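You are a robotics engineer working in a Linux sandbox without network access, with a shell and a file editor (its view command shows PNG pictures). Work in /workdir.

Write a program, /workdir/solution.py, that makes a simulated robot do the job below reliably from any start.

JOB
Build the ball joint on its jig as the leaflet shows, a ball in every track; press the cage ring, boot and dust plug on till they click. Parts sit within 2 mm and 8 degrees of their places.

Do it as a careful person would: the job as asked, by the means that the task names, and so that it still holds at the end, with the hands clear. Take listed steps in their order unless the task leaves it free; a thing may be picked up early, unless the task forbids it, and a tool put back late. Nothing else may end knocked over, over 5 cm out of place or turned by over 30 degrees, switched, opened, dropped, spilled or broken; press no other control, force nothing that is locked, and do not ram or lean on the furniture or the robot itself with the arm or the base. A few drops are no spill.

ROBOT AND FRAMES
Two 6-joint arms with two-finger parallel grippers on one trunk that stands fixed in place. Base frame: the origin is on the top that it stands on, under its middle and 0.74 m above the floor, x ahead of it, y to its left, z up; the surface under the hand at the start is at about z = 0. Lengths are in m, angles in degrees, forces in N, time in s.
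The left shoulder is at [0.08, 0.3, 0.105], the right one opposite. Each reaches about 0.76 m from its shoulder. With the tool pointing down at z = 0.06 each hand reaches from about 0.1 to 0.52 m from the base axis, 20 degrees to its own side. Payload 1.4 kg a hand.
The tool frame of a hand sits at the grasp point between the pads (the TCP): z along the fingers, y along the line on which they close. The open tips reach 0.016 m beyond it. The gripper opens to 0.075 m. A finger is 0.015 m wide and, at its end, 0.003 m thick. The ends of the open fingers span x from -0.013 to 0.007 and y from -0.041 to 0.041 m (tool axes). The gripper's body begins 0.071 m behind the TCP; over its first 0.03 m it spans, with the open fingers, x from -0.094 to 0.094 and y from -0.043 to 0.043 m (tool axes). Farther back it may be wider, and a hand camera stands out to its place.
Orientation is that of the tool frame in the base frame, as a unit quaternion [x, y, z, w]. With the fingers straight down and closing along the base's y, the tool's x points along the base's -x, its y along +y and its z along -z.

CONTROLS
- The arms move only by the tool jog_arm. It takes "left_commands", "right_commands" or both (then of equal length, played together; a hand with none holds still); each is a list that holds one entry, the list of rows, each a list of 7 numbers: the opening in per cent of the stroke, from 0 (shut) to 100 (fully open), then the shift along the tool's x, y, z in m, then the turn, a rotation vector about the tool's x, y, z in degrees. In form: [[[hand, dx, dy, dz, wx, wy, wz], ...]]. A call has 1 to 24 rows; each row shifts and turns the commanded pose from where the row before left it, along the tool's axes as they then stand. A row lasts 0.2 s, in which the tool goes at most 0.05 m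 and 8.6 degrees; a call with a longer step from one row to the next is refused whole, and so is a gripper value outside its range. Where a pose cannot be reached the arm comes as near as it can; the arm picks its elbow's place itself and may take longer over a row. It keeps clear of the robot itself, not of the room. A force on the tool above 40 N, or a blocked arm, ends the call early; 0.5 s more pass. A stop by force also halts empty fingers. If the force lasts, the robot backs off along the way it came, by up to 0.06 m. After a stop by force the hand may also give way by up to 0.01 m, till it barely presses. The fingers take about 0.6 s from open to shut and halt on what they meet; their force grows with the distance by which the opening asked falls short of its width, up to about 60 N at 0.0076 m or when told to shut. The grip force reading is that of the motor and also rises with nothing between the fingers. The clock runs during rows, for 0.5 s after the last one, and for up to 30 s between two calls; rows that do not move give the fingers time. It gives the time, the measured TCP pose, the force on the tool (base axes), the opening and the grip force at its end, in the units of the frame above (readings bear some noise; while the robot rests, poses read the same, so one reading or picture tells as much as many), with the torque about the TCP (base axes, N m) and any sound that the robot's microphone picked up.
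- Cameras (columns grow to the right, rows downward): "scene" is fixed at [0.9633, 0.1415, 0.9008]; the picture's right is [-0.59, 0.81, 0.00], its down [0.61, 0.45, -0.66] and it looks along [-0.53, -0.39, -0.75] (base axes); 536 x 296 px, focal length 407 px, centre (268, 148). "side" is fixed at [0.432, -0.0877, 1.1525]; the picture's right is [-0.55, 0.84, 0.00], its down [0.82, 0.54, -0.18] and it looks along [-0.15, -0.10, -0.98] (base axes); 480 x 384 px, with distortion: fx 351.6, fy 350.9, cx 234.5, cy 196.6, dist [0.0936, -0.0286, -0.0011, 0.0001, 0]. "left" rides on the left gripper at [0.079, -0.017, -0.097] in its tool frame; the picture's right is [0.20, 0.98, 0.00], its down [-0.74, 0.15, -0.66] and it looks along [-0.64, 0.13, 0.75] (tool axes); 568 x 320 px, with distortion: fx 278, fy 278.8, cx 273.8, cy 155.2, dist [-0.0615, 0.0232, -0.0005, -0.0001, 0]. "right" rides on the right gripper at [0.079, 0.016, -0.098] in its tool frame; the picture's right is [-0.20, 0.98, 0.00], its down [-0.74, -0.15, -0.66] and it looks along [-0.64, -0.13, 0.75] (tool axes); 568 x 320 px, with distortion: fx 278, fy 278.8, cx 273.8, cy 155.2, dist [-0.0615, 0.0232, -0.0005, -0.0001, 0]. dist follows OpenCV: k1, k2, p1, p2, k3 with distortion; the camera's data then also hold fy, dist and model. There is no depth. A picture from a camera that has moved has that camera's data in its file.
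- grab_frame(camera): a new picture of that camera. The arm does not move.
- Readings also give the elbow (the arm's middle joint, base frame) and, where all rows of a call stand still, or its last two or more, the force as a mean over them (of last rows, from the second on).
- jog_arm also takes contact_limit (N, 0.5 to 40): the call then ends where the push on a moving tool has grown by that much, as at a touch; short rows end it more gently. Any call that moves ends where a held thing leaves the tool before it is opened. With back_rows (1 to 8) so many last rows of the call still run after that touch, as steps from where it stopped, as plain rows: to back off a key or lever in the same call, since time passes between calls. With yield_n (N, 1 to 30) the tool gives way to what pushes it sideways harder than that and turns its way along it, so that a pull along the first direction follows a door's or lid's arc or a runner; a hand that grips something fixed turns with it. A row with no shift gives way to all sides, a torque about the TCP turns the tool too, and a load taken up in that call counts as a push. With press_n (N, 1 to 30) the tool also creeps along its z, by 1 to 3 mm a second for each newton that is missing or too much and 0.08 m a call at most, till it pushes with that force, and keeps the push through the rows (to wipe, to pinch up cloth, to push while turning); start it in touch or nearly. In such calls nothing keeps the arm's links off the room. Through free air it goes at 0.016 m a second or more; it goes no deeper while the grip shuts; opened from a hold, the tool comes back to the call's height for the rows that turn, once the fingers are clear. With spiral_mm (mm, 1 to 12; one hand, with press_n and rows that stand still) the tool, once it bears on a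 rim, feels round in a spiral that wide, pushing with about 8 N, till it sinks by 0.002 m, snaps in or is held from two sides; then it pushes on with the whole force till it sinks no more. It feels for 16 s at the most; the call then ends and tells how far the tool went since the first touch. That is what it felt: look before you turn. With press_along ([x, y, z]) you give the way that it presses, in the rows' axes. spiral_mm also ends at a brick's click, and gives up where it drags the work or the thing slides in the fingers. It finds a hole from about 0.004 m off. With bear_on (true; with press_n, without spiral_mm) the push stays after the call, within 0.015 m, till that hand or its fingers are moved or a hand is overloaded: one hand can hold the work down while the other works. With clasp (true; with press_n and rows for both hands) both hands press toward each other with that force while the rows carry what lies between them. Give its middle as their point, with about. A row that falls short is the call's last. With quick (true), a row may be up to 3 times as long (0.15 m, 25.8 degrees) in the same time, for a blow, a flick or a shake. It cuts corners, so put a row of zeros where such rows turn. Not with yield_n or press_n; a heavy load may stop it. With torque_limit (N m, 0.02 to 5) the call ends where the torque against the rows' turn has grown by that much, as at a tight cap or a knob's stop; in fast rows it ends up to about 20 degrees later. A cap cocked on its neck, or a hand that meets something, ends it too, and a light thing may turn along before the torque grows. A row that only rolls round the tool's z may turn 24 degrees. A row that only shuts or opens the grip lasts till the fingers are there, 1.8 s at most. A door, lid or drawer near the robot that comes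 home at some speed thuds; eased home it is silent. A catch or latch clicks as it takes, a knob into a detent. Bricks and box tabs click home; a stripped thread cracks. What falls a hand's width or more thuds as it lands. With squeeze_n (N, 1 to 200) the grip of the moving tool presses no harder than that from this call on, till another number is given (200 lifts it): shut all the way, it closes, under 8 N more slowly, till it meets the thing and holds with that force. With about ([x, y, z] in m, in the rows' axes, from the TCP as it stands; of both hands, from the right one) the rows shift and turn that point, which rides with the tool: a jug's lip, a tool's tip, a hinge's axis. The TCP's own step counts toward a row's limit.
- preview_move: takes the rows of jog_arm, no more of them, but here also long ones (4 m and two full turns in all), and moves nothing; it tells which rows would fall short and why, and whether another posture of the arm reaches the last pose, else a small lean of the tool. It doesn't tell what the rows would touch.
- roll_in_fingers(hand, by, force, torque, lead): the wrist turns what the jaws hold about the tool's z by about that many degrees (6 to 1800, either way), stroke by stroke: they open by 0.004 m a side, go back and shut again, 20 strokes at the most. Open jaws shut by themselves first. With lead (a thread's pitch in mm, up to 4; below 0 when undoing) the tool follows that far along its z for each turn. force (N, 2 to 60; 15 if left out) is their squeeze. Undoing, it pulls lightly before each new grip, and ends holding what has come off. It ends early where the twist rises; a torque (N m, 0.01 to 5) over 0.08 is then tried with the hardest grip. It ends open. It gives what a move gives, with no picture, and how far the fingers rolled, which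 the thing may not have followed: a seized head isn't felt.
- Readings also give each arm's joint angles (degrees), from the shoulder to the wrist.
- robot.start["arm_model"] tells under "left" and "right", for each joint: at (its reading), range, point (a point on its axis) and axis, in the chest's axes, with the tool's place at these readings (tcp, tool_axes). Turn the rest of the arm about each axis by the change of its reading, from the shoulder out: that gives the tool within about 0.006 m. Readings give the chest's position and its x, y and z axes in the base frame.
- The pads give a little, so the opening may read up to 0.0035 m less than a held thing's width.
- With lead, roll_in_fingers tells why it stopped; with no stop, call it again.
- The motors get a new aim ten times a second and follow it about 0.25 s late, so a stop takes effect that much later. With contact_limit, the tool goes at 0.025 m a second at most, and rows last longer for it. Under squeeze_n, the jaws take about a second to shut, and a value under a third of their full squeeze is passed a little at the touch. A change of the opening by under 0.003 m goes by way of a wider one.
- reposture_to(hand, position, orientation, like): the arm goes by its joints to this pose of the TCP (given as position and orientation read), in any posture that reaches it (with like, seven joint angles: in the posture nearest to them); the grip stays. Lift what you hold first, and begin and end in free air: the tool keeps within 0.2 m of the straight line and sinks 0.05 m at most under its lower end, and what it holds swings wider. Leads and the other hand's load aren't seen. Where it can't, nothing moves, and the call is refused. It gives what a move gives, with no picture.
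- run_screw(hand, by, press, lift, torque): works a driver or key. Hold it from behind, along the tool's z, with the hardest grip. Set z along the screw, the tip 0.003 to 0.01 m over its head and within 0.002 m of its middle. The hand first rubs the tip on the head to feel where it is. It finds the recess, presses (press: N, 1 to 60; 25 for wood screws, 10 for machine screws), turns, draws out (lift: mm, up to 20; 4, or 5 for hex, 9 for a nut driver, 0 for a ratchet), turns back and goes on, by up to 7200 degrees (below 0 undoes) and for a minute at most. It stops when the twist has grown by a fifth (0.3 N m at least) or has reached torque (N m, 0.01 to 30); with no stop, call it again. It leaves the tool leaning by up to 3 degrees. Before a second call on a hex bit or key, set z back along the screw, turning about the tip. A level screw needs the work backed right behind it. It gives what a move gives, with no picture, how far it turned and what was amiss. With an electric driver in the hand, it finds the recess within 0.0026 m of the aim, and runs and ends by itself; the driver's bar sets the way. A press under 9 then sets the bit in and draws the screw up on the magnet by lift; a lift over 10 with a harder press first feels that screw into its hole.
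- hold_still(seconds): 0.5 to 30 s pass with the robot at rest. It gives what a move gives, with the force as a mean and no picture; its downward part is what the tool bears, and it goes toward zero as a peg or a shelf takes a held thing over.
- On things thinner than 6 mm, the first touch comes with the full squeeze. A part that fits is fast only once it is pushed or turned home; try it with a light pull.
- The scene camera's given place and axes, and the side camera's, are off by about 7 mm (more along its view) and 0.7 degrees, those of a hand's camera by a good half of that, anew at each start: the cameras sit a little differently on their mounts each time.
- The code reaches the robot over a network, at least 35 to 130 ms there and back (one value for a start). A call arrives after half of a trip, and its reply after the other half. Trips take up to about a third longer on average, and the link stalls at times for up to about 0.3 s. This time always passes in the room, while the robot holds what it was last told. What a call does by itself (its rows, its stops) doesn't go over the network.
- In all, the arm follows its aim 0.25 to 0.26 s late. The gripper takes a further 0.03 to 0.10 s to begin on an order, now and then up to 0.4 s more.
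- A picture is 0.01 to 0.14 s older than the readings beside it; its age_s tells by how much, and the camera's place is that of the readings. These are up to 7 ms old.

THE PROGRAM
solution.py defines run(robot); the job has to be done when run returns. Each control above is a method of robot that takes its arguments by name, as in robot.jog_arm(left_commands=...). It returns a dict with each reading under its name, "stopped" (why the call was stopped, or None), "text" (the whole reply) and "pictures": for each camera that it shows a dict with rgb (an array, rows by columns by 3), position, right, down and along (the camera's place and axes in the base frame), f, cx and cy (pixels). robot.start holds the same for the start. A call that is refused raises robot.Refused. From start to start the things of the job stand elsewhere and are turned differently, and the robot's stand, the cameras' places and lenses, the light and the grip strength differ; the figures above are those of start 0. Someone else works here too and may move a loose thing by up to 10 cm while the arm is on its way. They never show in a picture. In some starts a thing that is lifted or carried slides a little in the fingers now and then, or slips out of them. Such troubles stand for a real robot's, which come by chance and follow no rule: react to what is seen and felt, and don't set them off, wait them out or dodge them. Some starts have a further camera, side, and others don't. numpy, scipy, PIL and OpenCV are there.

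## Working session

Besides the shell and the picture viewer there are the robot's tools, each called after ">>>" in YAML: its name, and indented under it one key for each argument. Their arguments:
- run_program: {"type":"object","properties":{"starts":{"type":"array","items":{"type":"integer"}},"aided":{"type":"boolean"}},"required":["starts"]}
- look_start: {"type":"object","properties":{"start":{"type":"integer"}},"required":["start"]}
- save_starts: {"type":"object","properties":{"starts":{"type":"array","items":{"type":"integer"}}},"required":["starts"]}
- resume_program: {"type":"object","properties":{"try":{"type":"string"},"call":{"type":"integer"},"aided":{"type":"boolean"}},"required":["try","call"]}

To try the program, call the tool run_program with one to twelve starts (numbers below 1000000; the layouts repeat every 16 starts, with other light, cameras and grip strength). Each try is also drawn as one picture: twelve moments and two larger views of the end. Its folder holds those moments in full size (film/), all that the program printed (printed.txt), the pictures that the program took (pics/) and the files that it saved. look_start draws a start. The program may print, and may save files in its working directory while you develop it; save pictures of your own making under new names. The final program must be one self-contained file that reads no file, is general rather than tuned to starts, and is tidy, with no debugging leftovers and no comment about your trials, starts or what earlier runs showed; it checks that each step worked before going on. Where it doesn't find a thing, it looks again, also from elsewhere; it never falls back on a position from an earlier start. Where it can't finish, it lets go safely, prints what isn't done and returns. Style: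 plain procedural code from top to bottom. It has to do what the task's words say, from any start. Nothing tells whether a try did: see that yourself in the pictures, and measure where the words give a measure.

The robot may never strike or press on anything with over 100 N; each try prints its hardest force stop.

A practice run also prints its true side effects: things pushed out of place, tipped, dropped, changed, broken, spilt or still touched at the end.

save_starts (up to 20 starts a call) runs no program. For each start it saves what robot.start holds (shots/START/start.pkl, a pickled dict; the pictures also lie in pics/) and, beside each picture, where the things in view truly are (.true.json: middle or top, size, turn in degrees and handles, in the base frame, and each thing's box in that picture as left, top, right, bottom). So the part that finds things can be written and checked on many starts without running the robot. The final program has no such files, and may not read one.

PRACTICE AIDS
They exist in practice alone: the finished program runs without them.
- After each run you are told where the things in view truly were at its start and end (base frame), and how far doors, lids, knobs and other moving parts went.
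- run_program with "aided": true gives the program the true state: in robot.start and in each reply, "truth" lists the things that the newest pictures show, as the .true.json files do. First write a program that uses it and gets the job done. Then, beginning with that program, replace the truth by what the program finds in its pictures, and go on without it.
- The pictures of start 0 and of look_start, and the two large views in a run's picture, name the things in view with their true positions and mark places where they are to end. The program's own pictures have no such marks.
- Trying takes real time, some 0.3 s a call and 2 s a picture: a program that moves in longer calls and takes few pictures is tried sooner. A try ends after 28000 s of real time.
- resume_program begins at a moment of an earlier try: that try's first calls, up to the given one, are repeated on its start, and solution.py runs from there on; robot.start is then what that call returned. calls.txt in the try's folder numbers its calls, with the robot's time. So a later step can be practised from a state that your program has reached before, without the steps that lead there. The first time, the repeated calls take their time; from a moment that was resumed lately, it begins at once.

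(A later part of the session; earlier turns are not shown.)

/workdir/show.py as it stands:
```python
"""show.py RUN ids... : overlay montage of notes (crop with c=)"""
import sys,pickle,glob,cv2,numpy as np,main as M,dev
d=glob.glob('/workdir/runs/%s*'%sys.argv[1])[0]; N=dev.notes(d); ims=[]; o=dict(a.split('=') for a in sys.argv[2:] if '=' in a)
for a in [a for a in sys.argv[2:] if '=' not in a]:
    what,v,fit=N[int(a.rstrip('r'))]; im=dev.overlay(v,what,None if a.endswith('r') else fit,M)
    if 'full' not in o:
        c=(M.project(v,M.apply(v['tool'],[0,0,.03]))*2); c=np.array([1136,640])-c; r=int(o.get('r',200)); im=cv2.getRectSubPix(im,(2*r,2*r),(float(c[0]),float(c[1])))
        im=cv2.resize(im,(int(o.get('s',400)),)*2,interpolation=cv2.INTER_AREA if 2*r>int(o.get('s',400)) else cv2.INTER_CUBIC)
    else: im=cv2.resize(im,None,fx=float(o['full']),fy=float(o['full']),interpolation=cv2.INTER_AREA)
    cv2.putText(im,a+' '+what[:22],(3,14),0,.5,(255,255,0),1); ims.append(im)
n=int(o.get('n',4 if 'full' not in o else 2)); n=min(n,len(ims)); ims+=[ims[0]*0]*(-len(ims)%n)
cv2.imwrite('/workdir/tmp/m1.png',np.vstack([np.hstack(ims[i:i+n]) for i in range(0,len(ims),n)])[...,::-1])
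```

```bash
cd /workdir && cat src/p11*.py src/p12*.py src/p13*.py
```

```text
# ---------------------------------------------------------------- taking a part

MOST_SEARCHES = 36  # looks over the bench for any one part
BALL_SQUEEZE = 15.0  # N; a ball that is caught askew would shoot away from a harder grip


def others_than(job, thing):
    return [other for other in job["things"] if other is not thing and other.get("merit", 1) > SURE * (other["kind"] == "ball")]


def place_ball(job, ball, foot, sureness):
    """Put a ball where it best suits its lines of sight, the later ones counting more, and a height for its foot."""
    eyes, ways = np.array(ball["sights"]).transpose(1, 0, 2)
    across = (np.eye(3) - ways[:, :, None] * ways[:, None]) * 0.7 ** np.arange(len(ways))[::-1, None, None]
    rows, targets = np.vstack([*across, [0, 0, sureness]]), np.r_[(across @ eyes[..., None]).ravel(), (foot + BALL) * sureness]
    set_pose(job, ball, shift(*np.linalg.lstsq(rows, targets, rcond=None)[0]) @ shift(z=-BALL))
    ball["foot"] = foot, sureness


def relocate_ball(job, view, ball, reach):
    """Find a ball near where it is thought to be."""
    around = spots_round(view, apply(ball["pose"], [0, 0, BALL]), reach)
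    odds, eye, close = ball_odds(view, around), view["camera"][:3, 3], reach < 0.01
    middle, likeness = centre_ball(job, view, around.reshape(-1, 3)[odds.argmax()])
    note(job, "ball %.1f" % odds.max(), view, {"pose": shift(*middle) @ shift(z=-BALL), "score": likeness, "points": 0})
    if ball["merit"] > 0.2 and (abs(ball["from_jig"][:2, 3] - [-0.05, 0]) < [0.018, 0.04]).all():
        likeness = max(likeness, 1.1)  # on the jig's label the letters round a ball are as busy as it is
    if likeness < 0.75 or odds.max() + 8 * likeness < (3 if close else 5):
        return False
    if not close:
        ball.update(sights=[], foot=(PLATE, 2.0) if over_plate(job, on_level(view, project(view, middle), BALL + PLATE)[0]) else (0.0, 0.2))
    ball["sights"].append((eye, unit(middle - eye)))
    place_ball(job, ball, *ball["foot"])
    note(job, "   ball at %s" % (ball["pose"][:3, 3] / MM), None, None)
    return True


def relocate(job, view, thing, reach):
    """Find a thing anew within that reach of its place, and correct the arm's height by it."""
    refresh(job)
    mark_bare(job, view)
    kind, others = thing["kind"], others_than(job, thing)
    perched = over_plate(job, thing["pose"][:3, 3])
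    if perched:
        check_jig(job, view["hand"], view)
    if kind == "ball":
        return relocate_ball(job, view, thing, reach)
    variants, lean = headings(kind, 7.5 * DEG) if reach > 8 * MM else None, 3 if perched else 0.7
    fit = locate(view, thing, spread((reach / MM / 2.5, reach / MM / 2.5, 3), (lean, lean, 4)), others, variants=variants)
    note(job, kind, view, fit)
    if part_merit(view, kind, fit) <= 0:
        return False
    if perched:
        set_pose(job, thing, fit["pose"])
        return True
    in_camera, level = inverse(view["camera"]) @ fit["pose"], upright(fit["pose"], 0.0)
    learn(job, view, fit, seen_by(job, view["hand"], lambda state: level), spread((40, 40, 0.6), (0.5, 0.5, 30)))
    refresh(job)
    fit = locate(view, dict(thing, pose=upright(view["camera"] @ in_camera, 0.0)), spread((1.5, 1.5, 0.3), (0.15, 0.15, 2)), others)
    if fit is None:
        return False
    set_pose(job, thing, upright(fit["pose"], 0.0) if SHAPES[kind]["period"] else shift(*fit["pose"][:2, 3]) @ turn("z", yaw_of(thing["pose"])))
    return True


def go_straight(job, hand, pose, pace, push=None):
    path = straight_path(hand, true_tool(job, hand), pose)
    if joint_room(path).min() < 0:
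        raise Mishap("a pose is out of the %s arm's reach" % hand)
    follow(job, hand, path, pace, push)
    refresh(job)


def lift(job, hand, rise):
    """Lift the tool straight up by that much; from where the arm's reach ends it also draws inward."""
    start = true_tool(job, hand)
    path = straight_path(hand, start, shift(z=rise) @ start)
    within = np.cumprod(joint_room(path) > 0.5 * DEG) > 0
    path = np.vstack([true_joints(job, hand), path[within]])
    if not within.all():
        path = filled([*path, raised(hand, path[-1], start[2, 3] + rise)])
    if rise > 0:
        with suppress(OutOfReach):
            follow(job, hand, path[1:], SLOW)
    refresh(job)


def lift_clear(job, hand):
    """Lift the fingers, or what they hold, above whatever may stand round them."""
    refresh(job)
    thing, tool = job[hand]["held"], true_tool(job, hand)
    lowest = tool[2, 3] - TIP if thing is None else thing["pose"][2, 3]
    work = max(part["pose"][2, 3] + SHAPES[part["kind"]]["height"] for part in mounted(job))
    lift(job, hand, (work if over_plate(job, tool[:3, 3]) else CLUTTER) + MARGIN - lowest)


def holds(job, hand, kind, give=4.0):
    """Whether the fingers stand as far apart as that part is wide, less what the pads give (mm)."""
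    return -give < job[hand]["opening"] / MM - GRIPS[kind][1] < 2.5


def check_held(job, hand, view):
    """Find how a held part sits in the fingers. A ball's outline is too faint for that; its width must do."""
    thing = job[hand]["held"]
    refresh(job)
    if not holds(job, hand, thing["kind"]):
        raise Mishap("the %s is not between the fingers" % thing["kind"])
    if thing["kind"] == "ball":
        note(job, "held ball", view, {"pose": thing["pose"], "edges": seen_edges(view, thing), "score": 0, "points": 0})
        return
    to_thing = adjoint(inverse(thing["in_tool"]) @ shift(z=TIP / 2))
    for size in (1, 3):
        doubt = to_thing @ spread((1.5 * size, 0.3, 1.5 * size), (0.4 * size, 1.5 * size, 1.5 * size)) @ to_thing.T
        fit = locate(view, thing, doubt)
        note(job, "held " + thing["kind"], view, fit)
        if fit is not None and fit["score"] > LEAST_SCORE[thing["kind"]] - 0.05:
            thing["in_tool"] = inverse(view["tool"]) @ fit["pose"]
            refresh(job)
            return
    raise Mishap("the %s cannot be made out in the fingers" % thing["kind"])


def find_anew(job, hand, thing, reach):
    """Look at a thing once more. If it is gone from its place, the bench round there has to be searched."""
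    view = look(job, hand)
    if not relocate(job, view, thing, reach):
        forget(job, thing)
        job["decoys"].append(thing["from_jig"])
        observe(job, view)
        suspect(job, thing["pose"][:3, 3], 0.1)
        raise Mishap("the %s is not where it was seen" % thing["kind"])
    chart_view(job, view)
    chart_obstacles(job)


def on_plate(job):
    return [ball for ball in on_bench(job, "ball") if ball["merit"] > SURE and over_plate(job, ball["pose"][:3, 3])]


def choose_thing(job, kind, aside):
    """The surest thing of a kind that can be taken, and the plan for it; the bench is searched till there is one."""
    for searches in range(MOST_SEARCHES + 1):
        least = (0.2 if kind == "ball" else 0.06) / (1 + searches // 4)
        sure = on_plate(job) if aside else [thing for thing in on_bench(job, kind) if thing["merit"] > least]
        for thing in sorted(sure, key=lambda thing: np.linalg.norm(thing["from_jig"][:2, 3]) * (kind == "ball") - 3 * min(thing["merit"], 0.3)):
            plan = plan_move(job, thing, aside)
            if plan is not None:
                return thing, plan
            suspect(job, thing["pose"][:3, 3], 0.08 / (1 + searches))
            thing["merit"] -= 0.04
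            if thing["merit"] <= 0:
                forget(job, thing)
        if aside and (searches > 2 or not sure) or job["searches"] > MOST_SEARCHES:
            break
        search_once(job, SIDE if searches > 2 else [hand for hand in SIDE if "calibrated" in job[hand]])
    raise Trouble("no %s was found within reach" % kind)


def approach(job, kind, aside):
    """Bring an open hand above a part and see it there. Gives the part and the plan for it."""
    for _ in range(12):
        thing, (hand, grasp, spot) = choose_thing(job, kind, aside)
        planned = thing["from_jig"]
        if "calibrated" not in job[hand]:
            take_turn(job, hand, joints_for(hand, thing["pose"] @ grasp)[None])
            continue
        pose = thing["pose"] @ grasp
        above, down = joints_for(hand, np.array([shift(*(np.r_[-pose[:2, 2], 1] * pick_rise(thing))) @ pose, pose]))
        take_turn(job, hand, np.array([above, down]))
        set_grip(job, hand, open_width(kind))
        if joint_room(above) < 0 or not travel(job, hand, above, onward=[down]):
            bar(job, hand, joints_for(hand, shift(z=pick_rise(thing)) @ pose))
            continue
        find_anew(job, hand, thing, 0.022)
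        moved = inverse(planned) @ thing["from_jig"]
        if np.linalg.norm(moved[:3, 3]) < 0.014 and abs(yaw_of(moved)) < 12 * DEG:
            return thing, hand, grasp, spot
    raise Mishap("the hand cannot get to the %s" % kind)


def feel_for_foot(job, hand, ball):
    """Lower the fingers round a ball till they touch what it lies on, for a picture does not tell how far down that is."""
    start = true_tool(job, hand)
    step = max(4 * MM, np.linalg.norm((start[:3, 3] - shoulder(hand))[:2]) * 0.8 * DEG)
    path = joints_for(hand, np.array([shift(z=-drop) @ start for drop in np.arange(1, 12) * step]))
    heights = [start[2, 3]]
    follow(job, hand, path[:1], SLOW, push=0)
    for onward in np.diff(path[joint_room(path) > 0], axis=0):
        heights.append(true_tool(job, hand)[2, 3])
        note(job, "   touch step %.1f of %.1f tips %.1f" % ((heights[-2] - heights[-1]) / MM, step / MM, tip_height("ball", true_tool(job, hand)) / MM), None, None)
        if len(heights) > 2 and heights[-2] - heights[-1] < 0.35 * step and heights[-3] - heights[-1] < step:
            break
        send_commands(job, hand, [[job[hand]["command"] + onward]], SLOW)
    place_ball(job, ball, tip_height("ball", true_tool(job, hand)), 1.0)
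    lift(job, hand, step)


def straddle(job, hand, thing, grasp):
    """Lower the open fingers round a part, looking on the way."""
    kind, hover = thing["kind"], 2.5 * MM * (thing["kind"] == "ball")

    def over(height):
        return shift(z=height) @ thing["pose"] @ grasp
    go_straight(job, hand, over(max(SHAPES[kind]["height"] + 5 * MM - GRIPS[kind][0] * MM, 0.015)), GENTLE)
    find_anew(job, hand, thing, 7 * MM)
    if kind == "ball" and over_plate(job, thing["pose"][:3, 3]):
        settle(job, hand, over(0.015), 1.2 * MM)
    elif kind == "ball":
        settle(job, hand, over(0.015), 3 * MM, 2)
        feel_for_foot(job, hand, thing)
    go_straight(job, hand, over(hover), SLOW, push=0)
    short = (true_tool(job, hand) - over(hover))[2, 3]
    find_anew(job, hand, thing, 4 * MM)
    if min(short, (true_tool(job, hand) - over(hover))[2, 3]) > 6 * MM:
        raise Mishap("the fingers did not get down round the %s" % kind)
    settle(job, hand, over(hover), 1.3 * MM, 3)
    if kind == "ball":
        go_straight(job, hand, over(0.0), SLOW, push=1.5)


def take(job, kind, aside=False):
    """Take a part up. Gives the hand, and a spot on the bench if the part must be passed on there."""
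    thing, hand, grasp, spot = approach(job, kind, aside)
    first_seen = thing["pose"]
    straddle(job, hand, thing, grasp)
    set_grip(job, hand, 0.0, BALL_SQUEEZE if kind == "ball" else 200.0)
    note(job, "   shut on %s %.1f tips %.1f" % (kind, job[hand]["opening"] / MM, (tip_height(kind, true_tool(job, hand)) - thing["pose"][2, 3]) / MM), None, None)
    if not holds(job, hand, kind, 2.7 if kind == "ball" else 4.0):
        set_grip(job, hand, open_width(kind))
        set_pose(job, thing, first_seen)["merit"] /= 2
        raise Mishap("the fingers missed the %s" % kind)
    in_tool, measured = inverse(grasp), inverse(true_tool(job, hand)) @ thing["pose"]
    in_tool[[0, 2], 3] = measured[[0, 2], 3]
    for double in near(job, thing["pose"], 0.03 if kind == "ball" else np.inf):
        if double is not thing and double["kind"] == kind:
            forget(job, double)
    thing.update(place="hand", hand=hand, in_tool=in_tool, borne=True)
    job[hand]["held"] = thing
    lift(job, hand, 0.015)
    check_held(job, hand, look(job, hand))
    lift_clear(job, hand)
    return hand, spot


# ---------------------------------------------------------------- putting a part in its place

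SNAPPING = ("cage ring", "boot", "dust plug")
TOLERANCES = {"inner race": 1.3 * MM, "ball": 1.5 * MM, "outer race": 0.8 * MM}


def easiest_hold(job, hand, places, costs_at):
    """The place, turned within the held part's symmetry, that is easiest to reach; None if none can be."""
    thing = job[hand]["held"]
    kind, turns = thing["kind"], turn("z", np.arange(0, 2 * np.pi - 1e-6, SHAPES[thing["kind"]]["period"] or 15 * DEG))
    holds_ = turns @ inverse(thing["in_tool"])
    if kind == "ball":
        holds_ = grasps(kind).reshape(-1, 4, 4)
        holds_[:, :3, 3] = [0, 0, BALL] - holds_[:, :3, :3] @ apply(thing["in_tool"], [0, 0, BALL])
    costs = np.array([costs_at(place, holds_) for place in places])
    if not np.isfinite(costs).any():
        return None
    which, how = np.unravel_index(costs.argmin(), costs.shape)
    if kind == "ball":
        thing["in_tool"] = inverse(holds_[how])
        return places[which]
    return places[which] @ turns[how]


def tool_for(job, hand, seat, height):
    """The tool's pose with the held part's foot that high over a seat, which is given relative to the jig."""
    return jig_pose(job) @ seat @ shift(z=height) @ inverse(job[hand]["held"]["in_tool"])


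def off_seat(job, hand, seat):
    """The held part's pose relative to its seat."""
    return inverse(jig_pose(job) @ seat) @ true_tool(job, hand) @ job[hand]["held"]["in_tool"]


def carry(job, hand, seat, height, lowest):
    """Bring the held part to a height over a seat, from where it can go on down to the lowest height."""
    goal, down = (joints_for(hand, tool_for(job, hand, seat, z)) for z in (height, lowest))
    take_turn(job, hand, goal[None])
    if joint_room(np.array([goal, down])).min() < 0 or not travel(job, hand, goal, GENTLE, onward=[down]):
        bar(job, hand, np.nan_to_num(goal, nan=9.0))
        raise Mishap("there is no clear way for the %s" % job[hand]["held"]["kind"])


def let_go(job, hand, place, pose, rise):
    """Take the load off the arm, open the fingers a little and lift them away."""
    thing = job[hand]["held"]
    go_straight(job, hand, true_tool(job, hand), SLOW, push=0)
    job[hand]["held"], job["released"], thing["place"] = None, thing if place == "jig" else None, place
    set_pose(job, thing, pose)
    set_grip(job, hand, GRIPS[thing["kind"]][1] * MM + 6 * MM)
    lift(job, hand, rise)
    chart_obstacles(job)


def set_down(job, hand, spot=None):
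    """Put the held part on a free spot of the bench."""
    thing, here = job[hand]["held"], true_tool(job, hand)[:3, 3]
    kind, over = thing["kind"], CLUTTER + MARGIN
    spots = [spot] if spot is not None else sorted(free_spots(job, kind), key=lambda spot: np.linalg.norm(spot[:3, 3] - here))[:8]
    spot = easiest_hold(job, hand, spots, lambda spot, holds_: pose_costs(job, hand, spot @ holds_, over, open_width(kind)))
    if spot is None:
        raise Trouble("there is no room to set the %s down" % kind)
    seat = inverse(jig_pose(job)) @ spot
    carry(job, hand, seat, over, 0.0)
    go_straight(job, hand, tool_for(job, hand, seat, 4 * MM), SLOW)
    thing["borne"] = False
    go_straight(job, hand, tool_for(job, hand, seat, -1.5 * MM), SLOW, push=0)
    thing["merit"] = 0.5
    let_go(job, hand, "bench", spot, pick_rise(dict(thing, pose=spot)))


def check_both(job, hand):
    """Measure the held part and the jig in one picture."""
    view = look(job, hand)
    check_held(job, hand, view)
    return check_jig(job, hand, view)


def glance_past(job, hand):
    """Step aside to see the jig past the held part."""
    here = true_tool(job, hand)
    for side in (-0.08, 0.08):
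        goal = joints_for(hand, here @ shift(y=side))
        if joint_room(goal) > 0 and travel(job, hand, goal, GENTLE, effort=0) and check_jig(job, hand):
            return


def line_up(job, hand, seat, height, tolerance):
    """Bring the held part over its seat, looking at both, till it is within the tolerance."""
    for _ in range(4):
        go_straight(job, hand, tool_for(job, hand, seat, height), SLOW)
        settle(job, hand, tool_for(job, hand, seat, height), tolerance)
        check_both(job, hand)
        off = off_seat(job, hand, seat)
        note(job, "off %s %.1f tilt %.1f" % (off[:3, 3] / MM, yaw_of(off) / DEG, tilt_of(off) / DEG), None, None)
        if np.linalg.norm(off[:2, 3]) < 1.4 * tolerance and tilt_of(off) < 1.5 * DEG:
            return


def feel_round(job, hand, seat, radius):
    """Bear lightly on the rim and slide the part round in a small circle, twisting it to and fro."""
    height, keyed = off_seat(job, hand, seat)[2, 3], SHAPES[job[hand]["held"]["kind"]]["period"] > 0
    angles = np.linspace(0, 2 * np.pi, 13)
    seats = [seat @ shift(radius * np.cos(a), radius * np.sin(a)) @ turn("z", keyed * radius / 0.03 * np.sin(2 * a)) for a in angles]
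    path = joints_for(hand, np.array([tool_for(job, hand, place, height) for place in seats + [seat]]))
    if joint_room(path).min() < 0:
        raise Mishap("a pose is out of the %s arm's reach" % hand)
    follow(job, hand, path, SLOW / 3, push=3.0)


def lower_in(job, hand, seat, height, entered):
    """Lower the held part to a height, feeling round till its foot is below the height entered."""
    go_straight(job, hand, tool_for(job, hand, seat, height), SLOW / 2, push=0)
    for radius in (0.0, 1.0 * MM, 1.8 * MM, 2.6 * MM):
        if radius:
            feel_round(job, hand, seat, radius)
            go_straight(job, hand, tool_for(job, hand, seat, max(height, off_seat(job, hand, seat)[2, 3] - 3 * MM)), SLOW, push=0)
        check_both(job, hand)
        off = off_seat(job, hand, seat)
        note(job, "down %s %.1f tilt %.1f of %.1f %s" % (off[:3, 3] / MM, yaw_of(off) / DEG, tilt_of(off) / DEG, height / MM, job["heard"]), None, None)
        if off[2, 3] < entered or "snap" in job["heard"]:
            return
    raise Mishap("the %s does not go in" % job[hand]["held"]["kind"])


def press_home(job, hand, seat, sits):
    """Press harder step by step till the part is heard to snap in."""
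    for force in (5.0, 9.0, 14.0, 20.0, 26.0):
        if "snap" in job["heard"]:
            break
        go_straight(job, hand, tool_for(job, hand, seat, sits), SLOW, push=force)
        note(job, "press %.0f %s %s" % (force, off_seat(job, hand, seat)[:3, 3] / MM, job["heard"]), None, None)
    if "snap" not in job["heard"]:
        raise Mishap("the %s did not click" % job[hand]["held"]["kind"])


def mount_part(job, hand):
    """Carry the held part to the jig and put it in its place."""
    thing = job[hand]["held"]
    kind = thing["kind"]
    sits, meets, over = np.array(HEIGHTS[kind]) * MM
    seat = easiest_hold(job, hand, free_seats(job, kind), lambda seat, holds_: seat_costs(job, hand, kind, seat, holds_))
    if seat is None:
        set_down(job, hand)
        raise Mishap("the %s has to be taken anew" % kind)
    carry(job, hand, seat, over, release_height(kind, inverse(thing["in_tool"])))
    if not check_both(job, hand):
        glance_past(job, hand)
        carry(job, hand, seat, over, release_height(kind, inverse(thing["in_tool"])))
    settle(job, hand, tool_for(job, hand, seat, over), 2 * MM, 8)
    line_up(job, hand, seat, meets + 3 * MM, TOLERANCES.get(kind, 0.6 * MM))
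    job["heard"], loose = "", release_height(kind, inverse(thing["in_tool"]))
    if kind == "ball":
        go_straight(job, hand, tool_for(job, hand, seat, loose), SLOW, push=0)
    elif kind in SNAPPING:
        lower_in(job, hand, seat, max(sits, meets - 6 * MM), max(sits + 1.5 * MM, meets - 2.5 * MM))
        press_home(job, hand, seat, sits)
    else:
        lower_in(job, hand, seat, loose - (loose == sits) * MM, loose + 1.7 * MM)
    thing["borne"] = False
    let_go(job, hand, "jig", jig_pose(job) @ seat @ shift(z=sits), over - loose)


# ---------------------------------------------------------------- checking the work

def sheen(job, view, seat):
    """Above 0 if a track shows the busy sheen of a ball, below 0 if it looks empty, 0 if the view does not tell."""
    middle = apply(jig_pose(job) @ seat, [0, 0, HEIGHTS["ball"][0] * MM + BALL])
    toward, things = view["camera"][:3, 3] - middle, [thing for thing in job["things"] if thing["kind"] != "ball"]
    disc = np.array([(a, b) for a in range(-7, 8) for b in range(-7, 8) if a * a + b * b < 51]) * 0.07
    cap = middle + BALL * unit(0.9 * unit(unit(toward) + [0, 0, 1]) + disc @ np.linalg.svd([toward])[2][1:])
    race = apply(jig_pose(job), circle(37.3, RACE_TOP / MM + 1)[:, :3] * MM)
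    cap, race = (project(view, points[in_sight(view, points, things)]) for points in (cap, race))
    if len(cap) < 0.7 * len(disc) or len(race) < 10 or np.linalg.norm(toward) > 0.17 and unit(toward)[2] < 0.7:
        return 0.0
    energy, blue = sample(view["energy"], cap), view["tones"][..., 2]
    return np.mean(energy / (energy + 300)) + np.percentile(sample(blue, cap), 90) / np.median(sample(blue, race)) - 1.5


def filled_tracks(job, hand, seats, belief):
    """Those of the tracks that hold a ball. The views add to the belief till it is firm for each."""
    votes = np.full(len(seats), belief)
    for view in jig_views(job, hand):
        votes += [sheen(job, view, seat) for seat in seats]
        note(job, "tracks %s" % votes, view, None)
        if (abs(votes) > 0.2).all():
            break
    return [seat for seat, vote in zip(seats, votes) if vote > 0]


def is_seated(kind, off):
    """Whether a part is in its place, given its pose relative to that."""
    period = SHAPES[kind]["period"]
    turned = period and abs(wrap(yaw_of(off), period)) > 6 * DEG
    return np.linalg.norm(off[:2, 3]) < 2.8 * MM and abs(off[2, 3]) < 2.8 * MM and tilt_of(off) < 4 * DEG and not turned


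def sits_right(job, hand, thing):
    """Whether a part is seen in the place over which it was let go."""
    kind = thing["kind"]
    if kind == "ball":
        return bool(filled_tracks(job, hand, [upright(thing["from_jig"], 0.0)], 0.1))
    for view in jig_views(job, hand):
        fit = locate(view, thing, spread((1, 1, 2), (1, 1, 3)), others_than(job, thing))
        note(job, "mounted " + kind, view, fit)
        if fit is not None and fit["score"] > LEAST_SCORE[kind] - 0.05 and is_seated(kind, inverse(thing["pose"]) @ fit["pose"]):
            return True
    return False


def search_jig(job, hand, kind):
    """Look for a lost part on the jig, in its place or perched there. Two views have to agree on it."""
    sits, meets, _ = np.array(HEIGHTS[kind]) * MM
    seats = free_seats(job, kind)
    if kind == "ball":
        for seat in filled_tracks(job, hand, seats, -0.1) if mounted(job, "inner race") else []:
            job["things"].append(set_pose(job, {"kind": kind, "place": "jig"}, jig_pose(job) @ seat @ shift(z=sits)))
        return
    leans = [np.eye(4)] + [turn("z", a) @ turn("x", 12 * DEG) @ turn("z", -a) for a in np.arange(6) * SIXTH]
    variants = [lean @ heading for lean in leans for heading in headings(kind, 10 * DEG) or [np.eye(4)]]
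    part, glimpses = {"kind": kind, "place": "bench", "merit": 0.2}, []
    for view in jig_views(job, hand):
        mark_bare(job, view)
        for from_jig in glimpses:
            fit = locate(view, dict(part, pose=jig_pose(job) @ from_jig), spread(1.2, 2), mounted(job))
            note(job, "perched " + kind, view, fit)
            if part_merit(view, kind, fit) > 0:
                place = jig_pose(job) @ seats[0] @ shift(z=sits)
                home = is_seated(kind, inverse(place) @ fit["pose"]) and (kind not in SNAPPING or "snap" in job["heard"])
                job["things"].append(set_pose(job, dict(part, place="jig"), place) if home else set_pose(job, part, fit["pose"]))
                return
        fit = locate(view, dict(part, pose=jig_pose(job) @ seats[0] @ shift(z=meets)), spread(8, 5), mounted(job), variants=variants)
        note(job, "perched " + kind, view, fit)
        if part_merit(view, kind, fit) > 0:
            glimpses.append(inverse(jig_pose(job)) @ fit["pose"])


def check_released(job):
    """Account for the part that last left the fingers: it sits in its place, or it has to be sought."""
    thing = job["released"]
    if thing["place"] != "jig" or not sits_right(job, thing["hand"], thing):
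        print("the %s is not in its place" % thing["kind"])
        thing["place"] = "unknown"
        forget(job, thing)
        suspect(job, thing["pose"][:3, 3], 0.2 if thing["kind"] == "ball" else 0.1)
        if np.linalg.norm((thing["pose"] - jig_pose(job))[:2, 3]) < 0.11:
            search_jig(job, thing["hand"], thing["kind"])
    job["released"] = None


# ---------------------------------------------------------------- the job

ORDER = ["outer race", "ball cage", "inner race"] + ["ball"] * 6 + ["cage ring", "boot", "dust plug"]


def still_to_fit(job):
    kinds = list(ORDER)
    for thing in job["things"][1:]:
        if thing["place"] == "jig":
            kinds.remove(thing["kind"])
    return kinds


def recover(job):
    """After a mishap: note what has slipped out of the fingers, and lift the working hand clear."""
    for hand in [hand for hand in SIDE if "calibrated" in job[hand] and not job[hand]["parked"]]:
        send_commands(job, hand, [], SLOW, rest=3)
        thing = job[hand]["held"]
        if thing is not None and job[hand]["opening"] < 5 * MM:
            refresh(job)
            forget(job, thing)
            job[hand]["held"], job["released"] = None, thing
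        lift_clear(job, hand)


def note_mishap(job, mishap):
    """Say what went wrong and get the arms ready for another try."""
    print("trying again:", mishap)
    for _ in range(3):
        with suppress(Mishap):
            return recover(job)


def persist(job, step):
    """Do a step that may simply be begun again after a mishap."""
    for _ in range(4):
        try:
            return step()
        except Mishap as mishap:
            note_mishap(job, mishap)
    return step()


def fit_part(job, kind, aside=False):
    """Get one part into its place, or only the balls on the plate aside, trying again after each mishap."""
    failures, done, job["searches"] = 0, len(mounted(job)), 0
    for _ in range(20):
        try:
            hand = next((hand for hand in SIDE if job[hand]["held"]), None)
            if hand is not None and (aside or failures % 3 == 0):
                set_down(job, hand)
                hand = None
            if hand is None and job["released"] is not None:
                check_released(job)
            if len(mounted(job)) > done or aside and not on_plate(job):
                return
            if hand is None:
                hand, spot = take(job, kind, aside)
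                failures = 0
                if spot is not None:
                    set_down(job, hand, spot)
                    continue
            mount_part(job, hand)
        except Mishap as mishap:
            note_mishap(job, mishap)
            failures += 1
    raise Trouble("the %s could not be fitted" % kind)


def survey(job, hand):
    """Look the bench over with one arm."""
    take_turn(job, hand)
    for _ in range(6):
        if missing(job):
            search_once(job, [hand])


def clear_plate(job, hand):
    """Take balls off the jig's plate, where the outer race would come to bar the way to them."""
    for _ in range(3):
        if not on_plate(job):
            return
        with suppress(Trouble):
            fit_part(job, "ball", aside=True)
        if "ball" in missing(job):
            take_turn(job, hand)
            for view in islice(jig_views(job, hand), 1, 3):
                observe(job, view)


def prepare(job):
    """Find the jig, correct the nearer arm by it, find the parts and make room for the work."""
    start_filter(job)
    start_arms(job)
    hand = persist(job, lambda: find_jig(job))
    start_chart(job)
    start_search(job)
    persist(job, lambda: survey(job, hand))
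    persist(job, lambda: clear_plate(job, hand))


def stand_clear(job):
    """Set down what is still held and draw the arms that have worked back from the jig."""
    for hand in SIDE:
        if job[hand]["held"] is not None:
            set_down(job, hand)
        if "calibrated" in job[hand] and not job[hand]["parked"]:
            park(job, hand)


def run(robot):
    job = {"robot": robot, "things": [], "heard": "", "released": None, "dice": np.random.default_rng(1)}
    try:
        prepare(job)
        while still_to_fit(job):
            fit_part(job, still_to_fit(job)[0])
        print("the ball joint is built")
    except (Trouble, robot.Refused) as trouble:
        print("stopped: %s. Not fitted: %s" % (trouble, ", ".join(still_to_fit(job))))
    try:
        stand_clear(job)
    except (Trouble, robot.Refused) as trouble:
        print("the arms could not be drawn back:", trouble)
```

```bash
cd /workdir && grep -v observe runs/027_start110/out.txt | cut -c1-200 | sed -n '1,200p' | tail -75; python3 show.py 027_start110 53,54,55,56,58,60,62,64 n=4
```

```text
101 #29 outer race 0.69 346 [  -1.48 -154.3     0.88] y2.8 t0.4 TRUE c [   5. -149.   13.] d [-6.42 -5.35  0.88] yaw 3.0 tilt 0
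103     shut on outer race 11.8 tips 10.6 
105 #30 held outer race 0.69 323 [   1.   -155.25   15.26] y3.4 t0.4 TRUE c [   6. -150.   27.] d [-4.91 -5.3   1.26] yaw 4.0 tilt 0
112 #31 held outer race 0.73 321 [ 221.48 -183.1    59.57] y-15.2 t1.2 TRUE c [ 230. -176.   73.] d [-8.74 -6.94 -0.44] yaw -15.0 tilt 1
112 #32 jig 0.81 272 [ 213.17 -181.57   -0.46] y-15.4 t0.3 
120 #33 held outer race 0.76 321 [ 214.53 -181.3    28.17] y-15.9 t0.1 TRUE c [ 223. -174.   41.] d [-8.47 -7.32  0.17] yaw -15.0 tilt 0
120 #34 jig 0.78 277 [ 212.69 -181.43    0.55] y-15.3 t0.4 
120  off [-1.57 -0.52 27.68] -0.5 tilt 0.3 
122 #35 held outer race 0.76 322 [ 214.93 -180.91   27.71] y-15.1 t0.2 TRUE c [ 223. -175.   41.] d [-8.11 -5.95 -0.29] yaw -15.0 tilt 0
122 #36 jig 0.79 275 [ 213.89 -180.6    -0.3 ] y-15.3 t0.1 
122  off [-0.96  0.02 27.9 ] 0.2 tilt 0.3 
124 #37 held outer race 0.73 320 [ 214.12 -181.3    20.8 ] y-15.3 t0.4 TRUE c [ 222. -175.   34.] d [-7.79 -6.29 -0.2 ] yaw -15.0 tilt 1
124 #38 jig 0.79 269 [ 214.35 -180.96   -0.42] y-15.4 t0.0 
124  down [ 0.14  0.39 21.18] 0.1 tilt 0.4 of 19.0  
128 #39 jig 0.72 654 [ 214.38 -181.4    -0.24] y-15.4 t0.1 
128 #40 mounted outer race 0.69 376 [ 214.66 -181.06   19.94] y-15.4 t0.2 TRUE c [ 222. -175.   33.] d [-7.39 -6.07 -0.06] yaw -15.0 tilt 0
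SNAP 128 ball cage clock 221
138 #41 ball cage 0.64 268 [96.1  36.21  2.19] y-5.7 t0.3 TRUE c [104.  42.   9.] d [-7.94 -5.81  2.44] yaw -5.0 tilt 0
140 #42 ball cage 0.69 255 [95.44 35.7   1.62] y-5.6 t0.1 TRUE c [104.  42.   9.] d [-8.55 -6.31  1.87] yaw -5.0 tilt 0
142 #43 ball cage 0.73 255 [95.52 35.31  0.03] y-5.6 t0.0 TRUE c [104.  42.   9.] d [-8.48 -6.69  0.28] yaw -5.0 tilt 0
145     shut on ball cage 54.8 tips 5.3 
147 #44 held ball cage 0.73 237 [94.61 33.95 13.22] y-5.7 t0.5 TRUE c [102.  40.  22.] d [-7.37 -6.13  0.47] yaw -5.0 tilt 0
153 #45 held ball cage 0.64 236 [ 215.05 -181.14   60.62] y-15.8 t0.3 TRUE c [ 222. -173.   70.] d [-6.94 -8.18 -0.13] yaw -15.0 tilt 0
153 #46 jig 0.68 595 [ 214.37 -182.57    0.64] y-15.5 t0.3 
156 #47 held ball cage 0.67 237 [ 214.88 -180.38   48.61] y-15.7 t0.3 TRUE c [ 222. -174.   58.] d [-7.09 -6.34 -0.14] yaw -16.0 tilt 1
156 #48 jig 0.71 560 [ 214.16 -180.57    0.  ] y-15.2 t0.2 
156  off [ 0.1  -0.56 48.64] -0.4 tilt 0.3 
158 #49 held ball cage 0.70 237 [ 215.69 -180.31   43.47] y-14.9 t0.1 TRUE c [ 222. -174.   53.] d [-6.32 -6.33 -0.28] yaw -15.0 tilt 1
158 #50 jig 0.70 541 [ 215.11 -180.78    0.24] y-15.2 t0.1 
158  down [ 0.27 -0.72 43.25] 0.3 tilt 0.1 of 41.5  
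162 #51 held ball cage 0.69 237 [ 214.28 -181.84   40.63] y-15.2 t0.6 TRUE c [ 222. -175.   50.] d [-7.68 -6.75 -0.12] yaw -15.0 tilt 1
162 #52 jig 0.71 533 [ 213.98 -181.61    0.06] y-15.4 t0.2 
162  down [-0.35 -0.02 40.63] 0.1 tilt 0.4 of 41.5  
166 #53 jig 0.61 899 [ 215.14 -180.7     0.17] y-15.4 t0.1 
166 #54 mounted ball cage 0.56 266 [ 214.76 -179.68   28.97] y-15.1 t4.3 TRUE c [ 221. -174.   38.] d [-6.18 -6.37  0.2 ] yaw -15.0 tilt 6
172 #55 jig 0.67 960 [ 213.49 -180.66   -0.76] y-15.3 t0.3 
172 #56 mounted ball cage 0.60 248 [ 214.67 -180.09   27.43] y-15.0 t4.7 TRUE c [ 221. -174.   38.] d [-6.28 -6.84 -1.35] yaw -15.0 tilt 6
175 #57 jig 0.59 745 [ 214.3  -181.19   -0.31] y-15.2 t0.1 
175 #58 mounted ball cage 0.61 258 [ 214.73 -179.91   29.07] y-15.5 t4.7 TRUE c [ 221. -174.   38.] d [-6.38 -6.66  0.29] yaw -15.0 tilt 6
178 #59 jig 0.62 711 [ 214.93 -180.92    0.15] y-15.3 t0.1 
178 #60 mounted ball cage 0.49 215 [ 214.65 -179.87   29.11] y-14.4 t4.1 TRUE c [ 221. -174.   38.] d [-6.28 -6.52  0.33] yaw -15.0 tilt 6
the ball cage is not in its place
179 #61 jig 0.69 538 [ 214.77 -180.85   -0.04] y-15.3 t0.1 
179 #62 perched ball cage 0.38 196 [ 215.13 -182.43   48.86] y12.7 t14.3 TRUE c [ 221. -174.   38.] d [ -6.44 -10.65  19.83] yaw -15.0 tilt 6
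182 #63 jig 0.68 725 [ 213.13 -181.69   -2.85] y-15.2 t0.7 
182 #64 perched ball cage 0.40 238 [ 215.13 -174.66   37.29] y-22.3 t12.2 TRUE c [ 221. -174.   38.] d [-4.01 -0.03  8.33] yaw -15.0 tilt 6
188 #65 jig 0.75 608 [ 215.25 -181.22    0.92] y-15.2 t0.1 
188 #66 perched ball cage 0.42 156 [ 226.26 -180.7    44.31] y-14.4 t1.8 TRUE c [ 221. -174.   38.] d [ 4.97 -6.61 15.55] yaw -15.0 tilt 6
191 #67 jig 0.64 535 [ 213.75 -180.67   -0.48] y-15.1 t0.2 
191 #68 perched ball cage 0.40 233 [ 210.54 -179.72   41.27] y-22.6 t2.3 TRUE c [ 221. -174.   38.] d [-10.23  -6.01  12.52] yaw -15.0 tilt 6
209 #72 jig 0.76 830 [ 222.55 -175.98    4.94] y-13.9 t1.3 
212 #73 jig 0.70 751 [ 219.45 -180.88   -0.04] y-15.3 t0.2 
215 #74 jig 0.70 736 [ 213.02 -181.37   -2.12] y-15.3 t0.6 
218 #75 jig 0.59 737 [ 219.97 -182.38   -0.26] y-15.1 t0.5 
221 #76 jig 0.59 735 [ 214.57 -187.17    5.81] y-16.0 t0.7 
SNAP 374 fail clock 232
Traceback (most recent call last):
  File "/workdir/dev2.py", line 25, in wrap_run
    try: body(job)
         ~~~~^^^^^
  File "solution.py", line 7, in body
    kind=still_to_fit(job)[0]; job['snap'](kind); fit_part(job,kind)
                                                  ~~~~~~~~^^^^^^^^^^
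  File "/workdir/main.py", line 2300, in fit_part
    hand, spot = take(job, kind, aside)
                 ~~~~^^^^^^^^^^^^^^^^^^
  File "/workdir/main.py", line 1971, in take
    thing, hand, grasp, spot = approach(job, kind, aside)
                               ~~~~~~~~^^^^^^^^^^^^^^^^^^
  File "/workdir/main.py", line 1910, in approach
    thing, (hand, grasp, spot) = choose_thing(job, kind, aside)
                                 ~~~~~~~~~~~~^^^^^^^^^^^^^^^^^^
  File "/workdir/main.py", line 1904, in choose_thing
    raise Trouble("no %s was found within reach" % kind)
main.Trouble: no ball cage was found within reachTraceback (most recent call last):
  File "/workdir/show.py", line 5, in <module>
    what,v,fit=N[int(a.rstrip('r'))]; im=dev.overlay(v,what,None if a.endswith('r') else fit,M)
                 ~~~^^^^^^^^^^^^^^^
ValueError: invalid literal for int() with base 10: '53,54,55,56,58,60,62,64'
```

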